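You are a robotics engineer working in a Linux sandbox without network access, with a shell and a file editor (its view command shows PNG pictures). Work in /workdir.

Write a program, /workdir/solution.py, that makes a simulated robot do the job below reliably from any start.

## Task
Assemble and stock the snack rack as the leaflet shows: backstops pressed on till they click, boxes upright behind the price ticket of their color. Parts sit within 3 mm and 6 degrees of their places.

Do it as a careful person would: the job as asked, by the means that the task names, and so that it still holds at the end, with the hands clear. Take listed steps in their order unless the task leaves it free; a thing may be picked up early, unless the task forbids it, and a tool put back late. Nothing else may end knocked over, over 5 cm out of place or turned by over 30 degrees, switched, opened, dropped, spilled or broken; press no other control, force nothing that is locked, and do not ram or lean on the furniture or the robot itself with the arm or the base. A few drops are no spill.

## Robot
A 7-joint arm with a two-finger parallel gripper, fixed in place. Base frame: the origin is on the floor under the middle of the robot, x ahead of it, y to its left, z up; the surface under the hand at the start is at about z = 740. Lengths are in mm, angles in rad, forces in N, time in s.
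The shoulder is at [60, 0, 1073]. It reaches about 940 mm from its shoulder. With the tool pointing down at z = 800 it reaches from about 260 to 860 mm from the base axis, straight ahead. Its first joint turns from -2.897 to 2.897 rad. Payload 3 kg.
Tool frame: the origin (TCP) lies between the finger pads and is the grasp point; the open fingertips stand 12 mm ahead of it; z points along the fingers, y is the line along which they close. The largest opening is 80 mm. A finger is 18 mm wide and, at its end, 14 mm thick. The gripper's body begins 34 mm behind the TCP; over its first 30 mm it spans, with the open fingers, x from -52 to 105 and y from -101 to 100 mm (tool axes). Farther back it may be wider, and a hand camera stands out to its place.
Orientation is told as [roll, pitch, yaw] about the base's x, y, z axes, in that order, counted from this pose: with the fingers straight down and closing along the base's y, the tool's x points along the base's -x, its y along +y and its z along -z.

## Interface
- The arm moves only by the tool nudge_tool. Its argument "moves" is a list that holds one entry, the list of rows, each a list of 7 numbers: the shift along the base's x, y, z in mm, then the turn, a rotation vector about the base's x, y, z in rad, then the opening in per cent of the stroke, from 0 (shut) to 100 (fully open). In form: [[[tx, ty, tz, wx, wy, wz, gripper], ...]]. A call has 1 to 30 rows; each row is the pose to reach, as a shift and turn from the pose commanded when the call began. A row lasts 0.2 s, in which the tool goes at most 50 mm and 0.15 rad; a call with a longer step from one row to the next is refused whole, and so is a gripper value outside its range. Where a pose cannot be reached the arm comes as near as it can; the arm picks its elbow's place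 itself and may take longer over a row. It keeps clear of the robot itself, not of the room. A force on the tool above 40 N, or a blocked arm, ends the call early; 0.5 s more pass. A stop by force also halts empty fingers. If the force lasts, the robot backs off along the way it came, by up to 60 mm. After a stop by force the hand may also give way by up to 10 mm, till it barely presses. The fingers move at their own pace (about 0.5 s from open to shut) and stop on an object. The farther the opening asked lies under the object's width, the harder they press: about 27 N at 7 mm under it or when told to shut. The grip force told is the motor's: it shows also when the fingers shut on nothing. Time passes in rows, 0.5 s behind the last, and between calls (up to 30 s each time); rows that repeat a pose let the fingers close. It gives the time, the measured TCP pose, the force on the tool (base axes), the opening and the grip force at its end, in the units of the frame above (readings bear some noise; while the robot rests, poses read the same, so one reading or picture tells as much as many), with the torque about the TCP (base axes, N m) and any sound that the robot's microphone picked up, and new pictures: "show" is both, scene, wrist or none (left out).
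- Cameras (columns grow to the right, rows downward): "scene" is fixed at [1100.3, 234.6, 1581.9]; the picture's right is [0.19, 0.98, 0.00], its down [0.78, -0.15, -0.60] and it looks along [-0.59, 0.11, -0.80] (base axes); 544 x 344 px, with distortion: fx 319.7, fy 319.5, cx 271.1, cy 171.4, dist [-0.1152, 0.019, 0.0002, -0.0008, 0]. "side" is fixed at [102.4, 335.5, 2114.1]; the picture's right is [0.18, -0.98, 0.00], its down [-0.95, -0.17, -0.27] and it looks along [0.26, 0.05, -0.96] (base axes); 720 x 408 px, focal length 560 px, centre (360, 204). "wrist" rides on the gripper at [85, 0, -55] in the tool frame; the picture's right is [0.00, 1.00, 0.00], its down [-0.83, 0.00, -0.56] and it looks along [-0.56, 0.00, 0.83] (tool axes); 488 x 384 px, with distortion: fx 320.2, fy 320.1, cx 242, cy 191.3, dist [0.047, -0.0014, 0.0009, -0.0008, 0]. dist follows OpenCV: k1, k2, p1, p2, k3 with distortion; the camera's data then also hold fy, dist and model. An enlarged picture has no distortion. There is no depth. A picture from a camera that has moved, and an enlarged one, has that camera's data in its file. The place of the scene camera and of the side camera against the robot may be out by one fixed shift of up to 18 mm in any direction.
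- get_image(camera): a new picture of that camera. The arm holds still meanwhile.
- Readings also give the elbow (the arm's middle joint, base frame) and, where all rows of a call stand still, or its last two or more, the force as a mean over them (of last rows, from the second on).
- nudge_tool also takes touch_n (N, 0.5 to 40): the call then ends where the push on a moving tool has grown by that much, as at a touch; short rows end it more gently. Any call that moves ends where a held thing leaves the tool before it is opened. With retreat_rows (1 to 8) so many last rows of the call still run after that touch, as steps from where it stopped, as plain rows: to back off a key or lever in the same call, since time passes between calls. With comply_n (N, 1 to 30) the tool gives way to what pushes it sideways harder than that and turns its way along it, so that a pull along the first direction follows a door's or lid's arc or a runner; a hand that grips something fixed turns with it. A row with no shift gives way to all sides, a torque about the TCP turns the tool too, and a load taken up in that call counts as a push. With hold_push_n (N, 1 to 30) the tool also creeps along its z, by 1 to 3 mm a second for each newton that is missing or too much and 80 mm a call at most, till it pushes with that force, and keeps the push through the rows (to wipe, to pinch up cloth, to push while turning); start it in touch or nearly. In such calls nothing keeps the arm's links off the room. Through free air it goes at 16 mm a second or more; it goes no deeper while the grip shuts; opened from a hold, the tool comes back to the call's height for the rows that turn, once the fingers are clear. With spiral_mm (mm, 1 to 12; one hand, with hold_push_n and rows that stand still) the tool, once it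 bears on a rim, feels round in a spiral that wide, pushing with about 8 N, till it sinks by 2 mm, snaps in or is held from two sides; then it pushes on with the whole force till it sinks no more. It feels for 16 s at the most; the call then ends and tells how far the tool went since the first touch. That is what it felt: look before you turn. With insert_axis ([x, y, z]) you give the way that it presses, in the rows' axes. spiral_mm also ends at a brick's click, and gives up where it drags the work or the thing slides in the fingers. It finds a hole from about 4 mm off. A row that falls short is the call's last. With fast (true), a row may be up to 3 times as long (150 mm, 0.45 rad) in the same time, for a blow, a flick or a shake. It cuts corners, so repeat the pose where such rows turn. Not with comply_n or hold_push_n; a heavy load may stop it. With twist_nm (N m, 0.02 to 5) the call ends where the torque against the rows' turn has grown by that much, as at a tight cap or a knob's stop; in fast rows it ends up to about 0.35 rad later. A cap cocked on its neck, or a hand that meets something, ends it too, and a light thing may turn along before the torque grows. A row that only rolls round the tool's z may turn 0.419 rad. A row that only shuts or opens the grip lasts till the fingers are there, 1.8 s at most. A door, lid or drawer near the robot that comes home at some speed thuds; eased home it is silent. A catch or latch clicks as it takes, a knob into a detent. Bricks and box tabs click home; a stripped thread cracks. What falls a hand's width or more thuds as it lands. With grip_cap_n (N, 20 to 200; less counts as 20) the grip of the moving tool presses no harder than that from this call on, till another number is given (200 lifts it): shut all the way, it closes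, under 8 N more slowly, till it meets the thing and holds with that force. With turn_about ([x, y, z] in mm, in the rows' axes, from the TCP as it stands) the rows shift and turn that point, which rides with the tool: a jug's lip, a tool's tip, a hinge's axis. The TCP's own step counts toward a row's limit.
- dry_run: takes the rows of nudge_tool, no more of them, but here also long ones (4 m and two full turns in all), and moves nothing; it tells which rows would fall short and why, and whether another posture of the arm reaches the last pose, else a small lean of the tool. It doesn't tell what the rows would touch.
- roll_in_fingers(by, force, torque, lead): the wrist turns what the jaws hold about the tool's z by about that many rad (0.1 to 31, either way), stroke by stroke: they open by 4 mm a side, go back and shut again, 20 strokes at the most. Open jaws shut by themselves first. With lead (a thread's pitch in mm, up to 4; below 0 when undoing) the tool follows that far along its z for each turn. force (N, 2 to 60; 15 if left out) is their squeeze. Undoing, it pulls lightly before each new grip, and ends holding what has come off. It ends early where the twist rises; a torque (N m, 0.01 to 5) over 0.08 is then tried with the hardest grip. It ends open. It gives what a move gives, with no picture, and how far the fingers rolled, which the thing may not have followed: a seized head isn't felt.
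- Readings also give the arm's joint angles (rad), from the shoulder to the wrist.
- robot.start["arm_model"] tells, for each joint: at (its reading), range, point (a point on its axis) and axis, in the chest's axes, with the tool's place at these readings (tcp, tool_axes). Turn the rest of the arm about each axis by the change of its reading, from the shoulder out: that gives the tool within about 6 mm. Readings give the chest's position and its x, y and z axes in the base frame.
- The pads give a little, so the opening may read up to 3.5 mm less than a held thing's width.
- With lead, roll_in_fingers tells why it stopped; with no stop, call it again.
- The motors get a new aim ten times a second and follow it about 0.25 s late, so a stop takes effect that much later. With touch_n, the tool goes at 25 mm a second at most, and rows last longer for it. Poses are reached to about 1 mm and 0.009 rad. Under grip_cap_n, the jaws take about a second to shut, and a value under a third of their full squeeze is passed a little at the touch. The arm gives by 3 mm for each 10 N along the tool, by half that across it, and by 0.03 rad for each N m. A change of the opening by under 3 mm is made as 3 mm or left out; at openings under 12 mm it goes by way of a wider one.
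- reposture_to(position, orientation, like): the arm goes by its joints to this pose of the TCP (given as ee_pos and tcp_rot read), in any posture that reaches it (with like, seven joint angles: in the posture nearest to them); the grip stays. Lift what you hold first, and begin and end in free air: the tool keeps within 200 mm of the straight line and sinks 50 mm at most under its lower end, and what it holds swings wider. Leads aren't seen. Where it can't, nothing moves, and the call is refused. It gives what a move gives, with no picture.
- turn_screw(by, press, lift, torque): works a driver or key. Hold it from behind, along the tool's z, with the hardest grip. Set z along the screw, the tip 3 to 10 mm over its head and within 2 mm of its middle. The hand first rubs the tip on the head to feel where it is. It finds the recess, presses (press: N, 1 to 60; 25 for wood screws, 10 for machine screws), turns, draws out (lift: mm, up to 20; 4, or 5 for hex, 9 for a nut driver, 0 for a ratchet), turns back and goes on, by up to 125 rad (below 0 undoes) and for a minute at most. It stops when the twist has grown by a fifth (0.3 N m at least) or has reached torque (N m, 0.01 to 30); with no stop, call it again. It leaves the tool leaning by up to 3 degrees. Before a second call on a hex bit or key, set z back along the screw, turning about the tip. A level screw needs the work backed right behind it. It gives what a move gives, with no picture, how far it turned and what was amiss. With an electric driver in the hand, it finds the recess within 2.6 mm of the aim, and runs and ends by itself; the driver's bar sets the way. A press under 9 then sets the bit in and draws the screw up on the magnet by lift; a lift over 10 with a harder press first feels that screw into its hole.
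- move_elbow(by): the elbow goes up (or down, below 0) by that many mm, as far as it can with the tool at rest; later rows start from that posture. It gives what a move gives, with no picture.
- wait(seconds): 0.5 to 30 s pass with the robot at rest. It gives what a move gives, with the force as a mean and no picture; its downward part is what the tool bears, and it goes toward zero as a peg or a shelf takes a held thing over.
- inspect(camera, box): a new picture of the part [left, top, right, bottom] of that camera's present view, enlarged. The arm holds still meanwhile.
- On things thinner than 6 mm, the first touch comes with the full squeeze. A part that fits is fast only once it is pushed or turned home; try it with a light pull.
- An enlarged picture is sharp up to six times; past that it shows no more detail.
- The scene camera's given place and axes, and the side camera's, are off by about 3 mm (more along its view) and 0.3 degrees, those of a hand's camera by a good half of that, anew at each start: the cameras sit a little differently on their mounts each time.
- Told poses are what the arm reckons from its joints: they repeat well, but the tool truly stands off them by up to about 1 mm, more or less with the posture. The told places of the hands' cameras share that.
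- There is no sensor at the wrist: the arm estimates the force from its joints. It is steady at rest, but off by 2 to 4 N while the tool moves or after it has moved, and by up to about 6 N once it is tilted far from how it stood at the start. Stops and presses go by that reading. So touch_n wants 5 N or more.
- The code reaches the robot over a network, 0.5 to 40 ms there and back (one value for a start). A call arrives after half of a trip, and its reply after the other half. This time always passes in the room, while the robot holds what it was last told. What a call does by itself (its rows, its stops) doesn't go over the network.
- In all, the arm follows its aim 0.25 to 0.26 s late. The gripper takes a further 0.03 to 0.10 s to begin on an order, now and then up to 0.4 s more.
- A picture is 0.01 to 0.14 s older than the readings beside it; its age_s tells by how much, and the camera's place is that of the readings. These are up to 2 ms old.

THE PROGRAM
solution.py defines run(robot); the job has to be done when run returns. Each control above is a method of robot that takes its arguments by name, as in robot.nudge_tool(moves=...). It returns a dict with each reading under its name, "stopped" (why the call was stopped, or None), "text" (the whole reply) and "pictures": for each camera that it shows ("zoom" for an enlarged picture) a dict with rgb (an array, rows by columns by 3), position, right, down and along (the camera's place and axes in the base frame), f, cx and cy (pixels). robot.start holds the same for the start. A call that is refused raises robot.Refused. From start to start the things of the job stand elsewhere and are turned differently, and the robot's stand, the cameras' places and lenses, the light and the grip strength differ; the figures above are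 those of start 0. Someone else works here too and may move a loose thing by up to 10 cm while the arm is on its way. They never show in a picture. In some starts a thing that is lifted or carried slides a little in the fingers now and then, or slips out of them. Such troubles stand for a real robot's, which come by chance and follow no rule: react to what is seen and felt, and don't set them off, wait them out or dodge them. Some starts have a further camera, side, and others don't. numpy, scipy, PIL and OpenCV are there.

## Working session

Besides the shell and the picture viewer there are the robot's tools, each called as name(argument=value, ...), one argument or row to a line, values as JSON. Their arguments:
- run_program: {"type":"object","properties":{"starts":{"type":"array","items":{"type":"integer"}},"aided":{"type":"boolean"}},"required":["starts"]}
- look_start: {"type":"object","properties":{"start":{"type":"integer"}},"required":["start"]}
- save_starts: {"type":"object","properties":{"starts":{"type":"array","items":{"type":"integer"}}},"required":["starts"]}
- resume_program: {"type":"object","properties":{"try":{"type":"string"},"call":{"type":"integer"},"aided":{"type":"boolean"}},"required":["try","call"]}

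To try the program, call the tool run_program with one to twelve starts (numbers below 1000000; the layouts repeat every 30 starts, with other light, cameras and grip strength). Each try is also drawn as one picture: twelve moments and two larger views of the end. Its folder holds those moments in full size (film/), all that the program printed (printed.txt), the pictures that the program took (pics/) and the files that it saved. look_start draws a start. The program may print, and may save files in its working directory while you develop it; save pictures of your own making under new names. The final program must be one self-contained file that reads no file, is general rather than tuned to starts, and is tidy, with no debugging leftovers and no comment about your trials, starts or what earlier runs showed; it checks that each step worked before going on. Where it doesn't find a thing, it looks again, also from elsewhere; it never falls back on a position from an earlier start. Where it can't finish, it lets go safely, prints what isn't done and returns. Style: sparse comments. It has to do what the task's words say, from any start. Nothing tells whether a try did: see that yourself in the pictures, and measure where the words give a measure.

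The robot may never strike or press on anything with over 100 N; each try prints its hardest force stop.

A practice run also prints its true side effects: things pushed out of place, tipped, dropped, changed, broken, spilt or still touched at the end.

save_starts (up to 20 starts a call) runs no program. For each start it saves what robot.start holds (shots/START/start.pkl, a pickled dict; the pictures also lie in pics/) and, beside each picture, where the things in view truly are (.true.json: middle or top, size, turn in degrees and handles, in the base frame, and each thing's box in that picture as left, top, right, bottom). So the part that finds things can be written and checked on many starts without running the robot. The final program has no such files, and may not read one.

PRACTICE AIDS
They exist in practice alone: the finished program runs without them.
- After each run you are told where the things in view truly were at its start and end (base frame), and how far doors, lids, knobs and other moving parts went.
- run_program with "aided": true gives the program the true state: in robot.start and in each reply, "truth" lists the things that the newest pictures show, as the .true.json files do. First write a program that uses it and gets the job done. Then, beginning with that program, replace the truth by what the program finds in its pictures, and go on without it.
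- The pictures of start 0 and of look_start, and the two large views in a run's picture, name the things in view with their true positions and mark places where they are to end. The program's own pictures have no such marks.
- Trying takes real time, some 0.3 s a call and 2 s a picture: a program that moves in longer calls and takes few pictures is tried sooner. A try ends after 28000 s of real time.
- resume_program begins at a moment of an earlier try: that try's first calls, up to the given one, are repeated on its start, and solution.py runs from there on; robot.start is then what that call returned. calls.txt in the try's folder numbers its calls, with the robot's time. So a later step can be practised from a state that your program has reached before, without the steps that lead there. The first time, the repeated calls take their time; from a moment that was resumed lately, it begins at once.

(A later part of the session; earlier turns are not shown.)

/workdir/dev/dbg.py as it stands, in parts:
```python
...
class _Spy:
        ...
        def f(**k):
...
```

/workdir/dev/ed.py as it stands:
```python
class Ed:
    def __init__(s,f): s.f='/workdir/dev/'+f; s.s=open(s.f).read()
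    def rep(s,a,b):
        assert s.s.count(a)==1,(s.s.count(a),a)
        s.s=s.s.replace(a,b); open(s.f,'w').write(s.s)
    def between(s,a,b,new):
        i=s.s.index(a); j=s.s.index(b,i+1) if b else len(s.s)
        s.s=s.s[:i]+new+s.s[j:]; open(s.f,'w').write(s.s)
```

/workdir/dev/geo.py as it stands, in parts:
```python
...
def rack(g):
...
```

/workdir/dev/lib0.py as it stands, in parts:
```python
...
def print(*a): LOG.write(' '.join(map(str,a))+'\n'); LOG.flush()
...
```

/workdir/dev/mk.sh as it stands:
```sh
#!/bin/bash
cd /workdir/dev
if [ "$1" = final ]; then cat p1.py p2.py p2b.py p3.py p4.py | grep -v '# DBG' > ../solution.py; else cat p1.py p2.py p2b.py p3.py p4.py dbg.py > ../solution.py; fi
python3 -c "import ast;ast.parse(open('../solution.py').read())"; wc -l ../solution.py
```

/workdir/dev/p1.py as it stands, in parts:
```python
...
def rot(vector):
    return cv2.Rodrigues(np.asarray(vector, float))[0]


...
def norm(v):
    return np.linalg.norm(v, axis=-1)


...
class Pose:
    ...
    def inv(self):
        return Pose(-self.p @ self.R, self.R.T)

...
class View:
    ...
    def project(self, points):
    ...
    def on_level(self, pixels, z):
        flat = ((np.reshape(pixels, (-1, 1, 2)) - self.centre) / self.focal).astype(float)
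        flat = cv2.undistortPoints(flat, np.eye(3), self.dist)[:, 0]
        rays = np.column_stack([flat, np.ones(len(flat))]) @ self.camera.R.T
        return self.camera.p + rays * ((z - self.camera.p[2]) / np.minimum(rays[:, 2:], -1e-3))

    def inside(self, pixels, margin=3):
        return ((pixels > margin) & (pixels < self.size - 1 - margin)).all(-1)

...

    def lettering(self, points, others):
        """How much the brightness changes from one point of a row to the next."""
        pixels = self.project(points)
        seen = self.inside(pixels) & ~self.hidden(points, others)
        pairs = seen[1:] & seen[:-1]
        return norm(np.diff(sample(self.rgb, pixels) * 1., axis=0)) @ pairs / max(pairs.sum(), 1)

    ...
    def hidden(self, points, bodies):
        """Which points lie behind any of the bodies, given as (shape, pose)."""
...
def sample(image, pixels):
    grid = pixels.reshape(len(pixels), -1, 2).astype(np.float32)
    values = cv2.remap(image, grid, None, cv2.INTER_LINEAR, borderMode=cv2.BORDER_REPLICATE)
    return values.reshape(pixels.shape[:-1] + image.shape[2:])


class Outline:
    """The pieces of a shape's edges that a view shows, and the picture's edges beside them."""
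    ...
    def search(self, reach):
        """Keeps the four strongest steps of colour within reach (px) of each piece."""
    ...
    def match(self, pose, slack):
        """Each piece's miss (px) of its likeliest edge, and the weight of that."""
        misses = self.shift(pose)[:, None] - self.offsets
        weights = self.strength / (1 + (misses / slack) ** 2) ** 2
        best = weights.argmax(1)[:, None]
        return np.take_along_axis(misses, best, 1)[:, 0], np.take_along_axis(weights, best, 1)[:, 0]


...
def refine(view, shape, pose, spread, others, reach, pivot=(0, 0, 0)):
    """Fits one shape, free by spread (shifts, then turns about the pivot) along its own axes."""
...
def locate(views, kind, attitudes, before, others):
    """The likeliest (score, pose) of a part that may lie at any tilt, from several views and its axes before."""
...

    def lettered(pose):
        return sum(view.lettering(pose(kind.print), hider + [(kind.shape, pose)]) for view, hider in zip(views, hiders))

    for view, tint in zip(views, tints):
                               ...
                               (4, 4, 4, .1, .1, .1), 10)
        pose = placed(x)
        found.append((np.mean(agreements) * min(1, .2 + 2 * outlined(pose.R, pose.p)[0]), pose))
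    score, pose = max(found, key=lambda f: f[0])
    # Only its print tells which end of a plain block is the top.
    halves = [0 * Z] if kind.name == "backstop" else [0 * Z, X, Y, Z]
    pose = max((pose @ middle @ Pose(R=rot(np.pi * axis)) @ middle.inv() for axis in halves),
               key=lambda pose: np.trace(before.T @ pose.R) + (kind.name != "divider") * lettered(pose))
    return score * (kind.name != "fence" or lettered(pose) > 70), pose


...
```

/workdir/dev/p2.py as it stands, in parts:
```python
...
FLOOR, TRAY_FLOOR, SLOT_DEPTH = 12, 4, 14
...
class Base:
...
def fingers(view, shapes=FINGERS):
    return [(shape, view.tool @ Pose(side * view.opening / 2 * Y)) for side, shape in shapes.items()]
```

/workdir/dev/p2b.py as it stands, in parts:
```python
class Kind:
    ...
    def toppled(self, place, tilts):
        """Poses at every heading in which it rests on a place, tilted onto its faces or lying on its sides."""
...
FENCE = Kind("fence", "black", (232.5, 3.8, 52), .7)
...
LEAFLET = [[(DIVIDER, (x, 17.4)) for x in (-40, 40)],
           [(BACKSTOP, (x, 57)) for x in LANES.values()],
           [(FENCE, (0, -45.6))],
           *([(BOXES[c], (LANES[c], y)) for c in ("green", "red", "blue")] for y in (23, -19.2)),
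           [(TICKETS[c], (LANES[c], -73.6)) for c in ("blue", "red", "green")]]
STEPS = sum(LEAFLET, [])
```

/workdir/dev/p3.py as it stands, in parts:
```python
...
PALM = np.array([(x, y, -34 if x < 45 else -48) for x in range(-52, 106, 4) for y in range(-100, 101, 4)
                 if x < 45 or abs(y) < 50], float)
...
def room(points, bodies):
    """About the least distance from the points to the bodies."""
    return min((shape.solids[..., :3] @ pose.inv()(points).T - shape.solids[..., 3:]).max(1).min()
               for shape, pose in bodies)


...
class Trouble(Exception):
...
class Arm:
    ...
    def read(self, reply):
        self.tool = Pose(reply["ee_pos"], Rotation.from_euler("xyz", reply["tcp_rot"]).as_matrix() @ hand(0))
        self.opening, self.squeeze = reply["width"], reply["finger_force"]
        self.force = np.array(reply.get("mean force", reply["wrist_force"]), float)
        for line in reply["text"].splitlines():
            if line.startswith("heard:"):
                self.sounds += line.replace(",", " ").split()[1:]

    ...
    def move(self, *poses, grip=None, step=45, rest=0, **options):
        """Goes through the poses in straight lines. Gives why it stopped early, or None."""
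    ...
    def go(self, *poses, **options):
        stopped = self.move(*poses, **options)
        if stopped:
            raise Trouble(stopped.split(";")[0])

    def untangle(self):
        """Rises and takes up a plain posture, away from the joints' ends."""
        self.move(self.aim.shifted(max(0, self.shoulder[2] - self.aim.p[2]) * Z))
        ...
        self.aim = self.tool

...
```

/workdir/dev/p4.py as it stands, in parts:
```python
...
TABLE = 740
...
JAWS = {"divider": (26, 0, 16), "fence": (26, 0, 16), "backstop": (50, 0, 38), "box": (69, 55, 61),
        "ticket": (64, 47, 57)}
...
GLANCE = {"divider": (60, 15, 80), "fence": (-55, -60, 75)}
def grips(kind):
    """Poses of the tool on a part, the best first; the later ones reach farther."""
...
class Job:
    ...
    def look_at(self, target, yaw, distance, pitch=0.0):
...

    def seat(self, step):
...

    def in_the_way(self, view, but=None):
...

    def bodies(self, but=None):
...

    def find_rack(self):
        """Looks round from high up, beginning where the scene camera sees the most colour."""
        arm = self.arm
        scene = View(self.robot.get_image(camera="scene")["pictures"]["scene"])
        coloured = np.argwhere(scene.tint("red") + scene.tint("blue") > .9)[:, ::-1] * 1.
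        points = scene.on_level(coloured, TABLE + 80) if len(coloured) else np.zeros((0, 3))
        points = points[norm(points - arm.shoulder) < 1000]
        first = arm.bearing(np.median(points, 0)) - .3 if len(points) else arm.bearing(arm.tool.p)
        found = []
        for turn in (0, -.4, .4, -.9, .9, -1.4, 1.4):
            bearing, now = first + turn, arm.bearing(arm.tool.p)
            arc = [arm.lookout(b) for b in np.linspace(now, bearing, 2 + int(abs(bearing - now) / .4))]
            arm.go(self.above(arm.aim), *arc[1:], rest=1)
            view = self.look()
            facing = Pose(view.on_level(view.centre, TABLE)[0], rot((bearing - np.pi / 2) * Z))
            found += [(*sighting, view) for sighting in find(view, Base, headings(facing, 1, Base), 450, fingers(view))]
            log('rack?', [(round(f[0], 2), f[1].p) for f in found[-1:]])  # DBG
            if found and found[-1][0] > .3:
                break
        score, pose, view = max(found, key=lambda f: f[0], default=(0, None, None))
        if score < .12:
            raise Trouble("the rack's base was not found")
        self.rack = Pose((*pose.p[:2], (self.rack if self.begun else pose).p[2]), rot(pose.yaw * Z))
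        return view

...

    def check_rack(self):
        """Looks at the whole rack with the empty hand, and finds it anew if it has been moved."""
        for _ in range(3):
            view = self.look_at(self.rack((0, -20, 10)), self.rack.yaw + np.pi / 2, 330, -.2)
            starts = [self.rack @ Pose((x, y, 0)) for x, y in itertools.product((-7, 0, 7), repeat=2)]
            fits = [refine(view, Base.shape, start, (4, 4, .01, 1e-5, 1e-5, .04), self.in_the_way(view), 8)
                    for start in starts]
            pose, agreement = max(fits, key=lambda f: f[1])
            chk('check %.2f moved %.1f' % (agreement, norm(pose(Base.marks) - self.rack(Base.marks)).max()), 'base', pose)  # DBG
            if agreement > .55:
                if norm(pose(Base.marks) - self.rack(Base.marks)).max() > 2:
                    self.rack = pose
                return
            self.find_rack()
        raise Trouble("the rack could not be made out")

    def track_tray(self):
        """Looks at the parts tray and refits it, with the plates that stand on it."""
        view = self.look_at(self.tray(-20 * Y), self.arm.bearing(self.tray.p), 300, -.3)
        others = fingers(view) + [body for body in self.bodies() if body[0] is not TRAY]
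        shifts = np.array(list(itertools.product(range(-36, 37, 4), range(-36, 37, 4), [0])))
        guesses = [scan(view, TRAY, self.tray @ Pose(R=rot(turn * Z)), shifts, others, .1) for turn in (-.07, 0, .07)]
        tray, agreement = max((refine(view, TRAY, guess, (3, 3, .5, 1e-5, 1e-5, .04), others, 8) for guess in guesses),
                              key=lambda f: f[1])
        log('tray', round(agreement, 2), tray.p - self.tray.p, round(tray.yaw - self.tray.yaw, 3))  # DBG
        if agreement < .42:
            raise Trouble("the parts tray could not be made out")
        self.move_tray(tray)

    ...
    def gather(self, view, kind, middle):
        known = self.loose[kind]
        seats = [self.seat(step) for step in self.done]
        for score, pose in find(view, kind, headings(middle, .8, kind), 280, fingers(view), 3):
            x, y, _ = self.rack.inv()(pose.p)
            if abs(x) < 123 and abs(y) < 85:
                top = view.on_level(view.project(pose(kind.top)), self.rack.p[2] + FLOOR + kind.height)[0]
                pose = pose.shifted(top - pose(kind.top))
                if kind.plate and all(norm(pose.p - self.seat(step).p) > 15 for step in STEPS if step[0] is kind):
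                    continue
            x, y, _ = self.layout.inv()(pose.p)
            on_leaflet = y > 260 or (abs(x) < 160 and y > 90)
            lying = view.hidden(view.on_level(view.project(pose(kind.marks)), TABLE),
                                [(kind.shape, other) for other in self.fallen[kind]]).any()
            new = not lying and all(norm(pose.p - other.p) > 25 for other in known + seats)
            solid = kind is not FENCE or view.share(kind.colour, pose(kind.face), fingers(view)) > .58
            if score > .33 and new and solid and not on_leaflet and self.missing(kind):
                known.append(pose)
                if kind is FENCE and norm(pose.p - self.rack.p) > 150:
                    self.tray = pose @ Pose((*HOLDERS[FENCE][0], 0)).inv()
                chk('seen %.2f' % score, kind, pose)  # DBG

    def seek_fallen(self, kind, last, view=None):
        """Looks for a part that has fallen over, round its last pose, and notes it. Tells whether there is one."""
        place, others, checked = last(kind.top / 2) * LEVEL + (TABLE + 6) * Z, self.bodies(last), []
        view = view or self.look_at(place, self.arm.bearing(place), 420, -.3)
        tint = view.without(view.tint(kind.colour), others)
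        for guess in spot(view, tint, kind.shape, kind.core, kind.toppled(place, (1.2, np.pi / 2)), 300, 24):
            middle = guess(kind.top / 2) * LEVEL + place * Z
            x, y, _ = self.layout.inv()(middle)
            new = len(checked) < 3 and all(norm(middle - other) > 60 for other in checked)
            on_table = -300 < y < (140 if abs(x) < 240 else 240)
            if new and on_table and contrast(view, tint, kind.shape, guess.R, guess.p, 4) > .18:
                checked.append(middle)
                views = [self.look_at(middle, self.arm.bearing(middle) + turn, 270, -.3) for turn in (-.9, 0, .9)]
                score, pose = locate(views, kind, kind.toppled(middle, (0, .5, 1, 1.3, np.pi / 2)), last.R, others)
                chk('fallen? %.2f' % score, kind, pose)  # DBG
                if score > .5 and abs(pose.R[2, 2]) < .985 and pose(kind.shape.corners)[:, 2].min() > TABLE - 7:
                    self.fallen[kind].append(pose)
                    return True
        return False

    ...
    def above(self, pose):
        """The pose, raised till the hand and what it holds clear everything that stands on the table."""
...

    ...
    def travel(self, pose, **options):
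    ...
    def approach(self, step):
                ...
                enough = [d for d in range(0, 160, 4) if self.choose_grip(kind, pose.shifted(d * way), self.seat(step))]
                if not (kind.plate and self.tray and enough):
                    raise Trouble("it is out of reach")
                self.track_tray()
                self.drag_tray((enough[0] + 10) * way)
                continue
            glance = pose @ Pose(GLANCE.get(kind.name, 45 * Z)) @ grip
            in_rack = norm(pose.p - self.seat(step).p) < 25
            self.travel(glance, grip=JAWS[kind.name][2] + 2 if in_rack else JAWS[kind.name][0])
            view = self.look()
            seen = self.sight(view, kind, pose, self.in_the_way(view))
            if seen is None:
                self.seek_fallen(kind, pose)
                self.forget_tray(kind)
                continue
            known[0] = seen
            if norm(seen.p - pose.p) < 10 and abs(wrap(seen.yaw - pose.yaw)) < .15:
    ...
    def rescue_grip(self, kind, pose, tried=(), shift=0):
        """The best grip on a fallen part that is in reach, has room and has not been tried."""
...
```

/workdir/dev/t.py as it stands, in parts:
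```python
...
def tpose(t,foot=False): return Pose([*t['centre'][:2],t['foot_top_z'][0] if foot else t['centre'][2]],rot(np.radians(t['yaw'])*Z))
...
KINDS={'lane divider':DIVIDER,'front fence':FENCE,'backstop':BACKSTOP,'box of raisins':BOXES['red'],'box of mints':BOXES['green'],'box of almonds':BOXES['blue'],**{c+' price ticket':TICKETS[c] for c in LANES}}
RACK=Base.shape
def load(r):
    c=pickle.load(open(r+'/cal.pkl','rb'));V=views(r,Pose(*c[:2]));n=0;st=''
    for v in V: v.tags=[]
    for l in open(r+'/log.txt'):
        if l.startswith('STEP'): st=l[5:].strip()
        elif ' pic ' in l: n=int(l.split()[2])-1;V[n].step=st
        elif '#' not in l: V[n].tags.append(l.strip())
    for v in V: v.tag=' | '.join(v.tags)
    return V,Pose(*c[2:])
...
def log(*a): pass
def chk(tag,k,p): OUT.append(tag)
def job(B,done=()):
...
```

```bash
cd /workdir; cat > /tmp/e.py <<'E'
import sys;sys.path.insert(0,'/workdir/dev')
from ed import Ed
e=Ed('p4.py')
e.between('    def check_rack(','    def track_tray(','''    def agreement(self, view, rack):
        """How well a pose of the rack, with all that is in it, agrees with a view."""
        parts = [(Base.shape, rack)] + [(kind.standing, rack @ Pose((*place, FLOOR))) for kind, place in self.done]
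        outlines = [Outline(view, *part, fingers(view) + [p for p in parts if p is not part]) for part in parts]
        return np.concatenate([o.search(3).match(pose, 2)[1] for o, (_, pose) in zip(outlines, parts)]).mean()

    def check_rack(self):
        """Looks at the whole rack with the empty hand, and finds it anew if it has been moved."""
        for _ in range(5):
            view = self.look_at(self.rack((0, -20, 10)), self.rack.yaw + np.pi / 2, 330, -.2)
            starts = [self.rack @ Pose((x, y, 0)) for x, y in itertools.product((-7, 0, 7), repeat=2)]
            fits = [refine(view, Base.shape, start, (4, 4, .01, 1e-5, 1e-5, .04), self.in_the_way(view), 8)[0]
                    for start in starts]
            agreement, pose = max(((self.agreement(view, fit), fit) for fit in fits), key=lambda f: f[0])
            chk('check %.2f moved %.1f' % (agreement, norm(pose(Base.marks) - self.rack(Base.marks)).max()), 'base', pose)  # DBG
            if agreement < .48:
                self.find_rack()
            elif norm(pose(Base.marks) - self.rack(Base.marks)).max() > 2:
                self.rack = pose
            else:
                return
        raise Trouble("the rack could not be made out")

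''')
e.rep('''            arm.go(self.above(arm.aim), *arc[1:], rest=1)
''','''            if arm.move(self.above(arm.aim), *arc[1:], rest=1):
                arm.untangle()
''')
e.rep('found[-1][0] > .3:','found[-1][0] > (.2 if self.done else .3):')
e.rep('''            lying = view.hidden(view.on_level(view.project(pose(kind.marks)), TABLE),
                                [(kind.shape, other) for other in self.fallen[kind]]).any()
            new = not lying and all(norm(pose.p - other.p) > 25 for other in known + seats)
''','''            lying = view.hidden(view.on_level(view.project(pose(kind.marks)), TABLE),
                                [(kind.shape, other) for other in self.fallen[kind]]).any()
            mistaken = view.hidden(pose(kind.face), lookalikes).mean() > .5
            new = not (lying or mistaken) and all(norm(pose.p - other.p) > 25 for other in known + seats)
''')
e.rep('''        seats = [self.seat(step) for step in self.done]
''','''        seats = [self.seat(step) for step in self.done]
        lookalikes = [body for body in self.bodies() if body[0].colour == kind.colour and body[0] is not kind.shape]
''')
e.rep('''                if score > .5 and abs(pose.R[2, 2]) < .985 and pose(kind.shape.corners)[:, 2].min() > TABLE - 7:
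''','''                if score > .5 and abs(pose.R[2, 2]) < .997 and pose(kind.shape.corners)[:, 2].min() > TABLE - 7:
''')
e.rep('Looks for a part that has fallen over, round its last pose, and notes it. Tells whether there is one.','Looks round its last pose for a part that lies or leans, and notes it. Tells whether there is one.')
e.rep('''            self.travel(glance, grip=JAWS''','''            if room(glance(PALM), self.bodies(pose)) < 3:
                known.pop(0)
                continue
            self.travel(glance, grip=JAWS''')
E
python3 /tmp/e.py; cat > dev/t9.py <<'E'
exec(open('dev/t.py').read())
# palm room at the glance pose, over the true start layouts and in the rack
import json
for r in ('runs/016_start60','runs/016_start78','runs/015_start20'):
    T=pickle.load(open(r+'/tr.pkl','rb'))[0]['truth']
    parts=[(KINDS[t['name']],tpose(t,1)) for t in T if t['name'] in KINDS]
    print(len(parts),[(k.name,round(min(room((p@Pose(GLANCE.get(k.name,45*Z))@g)(PALM),[(a.shape,b) for a,b in parts if b is not p]) for g in grips(k)))) for k,p in parts])
j=job(Pose())
print([(s[0].name,round(min(room((j.seat(s)@Pose(GLANCE.get(s[0].name,45*Z))@g)(PALM),[(RACK,j.rack)]+[(o[0].shape,j.seat(o)) for o in sum(LEAFLET[:i+1],[]) if o!=s]) for g in grips(s[0])))) for i,G in enumerate(LEAFLET) for s in G])
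# rescue grip for an askew ticket in the stocked rack
j=job(Pose((500,400,740),rot(-.8*Z)),STEPS[:14]);j.loose=j.fallen={};j.tray=None
class A(Arm):
    def __init__(s): s.shoulder=np.array([60,0,1073.]);s.mid_roll=-.785
j.arm=A()
for a in (.1,.2,.3):
    p=j.seat(STEPS[14])@Pose(6*Z,rot(a*Y));g=j.rescue_grip(STEPS[14][0],p)
    print(g and (p.inv()(g[0].p),j.rack.R.T@g[0].R[:,2],g[2:]))
E
timeout 500 python3 dev/t9.py
```

```text
15 [('fence', 92), ('divider', 99), ('divider', 99), ('ticket', 33), ('ticket', 33), ('ticket', 39), ('box', 18), ('box', 46), ('box', 18), ('box', 46), ('box', 18), ('box', 46), ('backstop', 36), ('backstop', 36), ('backstop', 36)]
15 [('fence', 92), ('divider', 99), ('divider', 99), ('ticket', 33), ('ticket', 33), ('ticket', 38), ('box', 18), ('box', 46), ('box', 18), ('box', 46), ('box', 18), ('box', 46), ('backstop', 36), ('backstop', 36), ('backstop', 36)]
15 [('fence', 92), ('divider', 99), ('divider', 99), ('ticket', 33), ('ticket', 33), ('ticket', 38), ('box', 18), ('box', 46), ('box', 18), ('box', 47), ('box', 18), ('box', 46), ('backstop', 36), ('backstop', 36), ('backstop', 36)]
[('divider', 83), ('divider', 83), ('backstop', 48), ('backstop', 48), ('backstop', 48), ('fence', 86), ('box', 46), ('box', 46), ('box', 46), ('box', 46), ('box', 46), ('box', 46), ('ticket', 20), ('ticket', 20), ('ticket', 20)]
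(array([-0.12,  0.  , 36.6 ]), array([-0.09,  0.48, -0.87]), (np.float64(49.4), np.float64(67.4)))
(array([-0.19,  0.  , 36.36]), array([-0.17,  0.48, -0.86]), (np.float64(49.40000000000001), np.float64(67.4)))
(array([-0.18, -0.  , 35.98]), array([-0.26,  0.48, -0.84]), (np.float64(49.39999999999999), np.float64(67.39999999999999)))
```

```bash
cd /workdir; cat > dev/t9.py <<'E'
import sys;exec(open('dev/t.py').read())
import re
k=FENCE
for r in sys.argv[1:]:
    if not re.search(r'fallen\? 0.[4-9]\d fence',open(r+'/log.txt').read()): continue
    V,B=load(r);c=0
    for i,v in enumerate(V):
        if re.match(r'fallen\? 0.[4-9]\d fence',v.tag) and c<3:
            c+=1;W=V[i-2:i+1];mid=v.camera(270*Z)
            s,p=locate(W,k,k.toppled(mid,(0,.5,1,1.3,np.pi/2)),B.R,[(RACK,B)])
            o=[]
            for w in W:
                px=w.project(p(k.print));seen=w.inside(px)&~w.hidden(p(k.print),fingers(w)+[(k.shape,p),(RACK,B)]);pairs=seen[1:]&seen[:-1]
                d=np.diff(sample(w.rgb,px)*1.,axis=0)
                o.append([norm(d)@pairs/max(1,pairs.sum()),abs(d[:,0]-d[:,2])@pairs/max(1,pairs.sum())])
            print(r[5:],v.tag[8:12],re.sub(' +',' ',v.tag[19:70]),'%.2f'%s,np.sum(o,0).round())
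    del V
E
timeout 560 python3 dev/t9.py runs/025_start28 runs/02[0-3]_*
```

```text
025_start28 0.73 err [-323.8 7.4 63. ] yaw 9.8 tilt 108.7/0 | A 0.73 [75.  5.]
025_start28 0.58 err [-269.6 131.9 153.8] yaw 8.2 tilt 52.5/0 0.53 [148.  53.]
025_start28 0.74 err [335.8 -8. 63.7] yaw -170.5 tilt 104.2/0 0.74 [73.  5.]
020_start63 0.85 err [-0.8 -0.9 0.3] yaw -0.3 tilt 114.2/117 | AGAI 0.85 [240. 109.]
020_start63 0.83 err [-0.7 -0.8 0.1] yaw -0.2 tilt 114.4/117 | resc 0.83 [259. 118.]
020_start63 0.86 err [-0.6 -0.8 0.8] yaw -0.2 tilt 114.2/117 | resc 0.87 [241. 116.]
021_start63 0.40 err [-246.7 -64.3 175.8] yaw -10.0 tilt 62.4/0 0.46 [157. 130.]
021_start63 0.74 err [-291.7 -63.4 -167.5] yaw -8.6 tilt 58.1/0 0.00 [16.  3.]
021_start63 0.79 err [-296.6 -93.3 -152.5] yaw -8.9 tilt 52.6/0 | a 0.00 [18.  3.]
022_start67 0.84 err [-1.5 0.2 -1. ] yaw -0.6 tilt 64.7/63 | AGAIN  0.84 [226. 111.]
022_start67 0.84 err [-1.7 0.4 -0.9] yaw -0.6 tilt 64.7/63 | at led 0.84 [216. 105.]
022_start67 0.86 err [ 0. -0.4 -0.2] yaw -0.2 tilt 65.0/63 | at led 0.86 [218. 110.]
022_start72 0.73 err [-0.5 0.8 -0.7] yaw 0.1 tilt 19.6/20 | AGAIN d 0.70 [171.  99.]
022_start72 0.73 err [ 1.1 23.7 -10.2] yaw 0.1 tilt 46.9/20 | at l 0.73 [158.  91.]
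022_start72 0.82 err [ 0.6 1.1 -1.8] yaw 0.2 tilt 94.9/103 | at led 0.79 [185.  77.]
023_start67 0.62 err [-0.4 3.5 -0.6] yaw -0.1 tilt 76.5/76 | AGAIN  0.66 [160.  70.]
023_start67 0.67 err [-1.5 -1.7 -1.3] yaw 0.1 tilt 75.6/76 0.65 [151.  67.]
023_start67 0.76 err [-1.5 -2. -1.4] yaw 0.1 tilt 80.6/81 0.77 [225. 104.]
023_start70 0.84 err [ 0.4 0. -0. ] yaw -0.4 tilt 89.5/90 | AGAIN  0.80 [275. 105.]
023_start82 0.73 err [-0.8 1.5 -1.8] yaw -0.6 tilt 82.0/73 | AGAIN  0.74 [241. 126.]
023_start82 0.73 err [-0.8 2.2 -1.3] yaw -0.3 tilt 83.7/73 0.73 [217. 118.]
023_start82 0.76 err [-0.2 -0.6 -1.7] yaw -0.6 tilt 74.7/73 0.00 [29.  6.]
```

```bash
cd /workdir; cat > /tmp/e.py <<'E'
import sys;sys.path.insert(0,'/workdir/dev')
from ed import Ed
e=Ed('p1.py')
e.rep('''    def lettering(self, points, others):
        """How much the brightness changes from one point of a row to the next."""''','''    def lettering(self, points, others, mix):
        """How much a mix of the colours changes from one point of a row to the next."""''')
e.rep('np.diff(sample(self.rgb, pixels) * 1., axis=0)','np.diff(sample(self.rgb, pixels) @ mix, axis=0)')
e.rep('''    def lettered(pose):
        return sum(view.lettering(pose(kind.print), hider + [(kind.shape, pose)]) for view, hider in zip(views, hiders))
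''','''    def lettered(pose, mix=np.eye(3)):
        return sum(view.lettering(pose(kind.print), hider + [(kind.shape, pose)], mix)
                   for view, hider in zip(views, hiders))
''')
e.rep('''    return score * (kind.name != "fence" or lettered(pose) > 70), pose
''','''    # Only its yellow letters tell the fence from a shadow.
    if kind.name == "fence":
        score *= min(1, lettered(pose, (X - Z)[:, None]) / 65)
    return score, pose
''')
E
python3 /tmp/e.py; bash dev/mk.sh
```

```text
1555 ../solution.py
```

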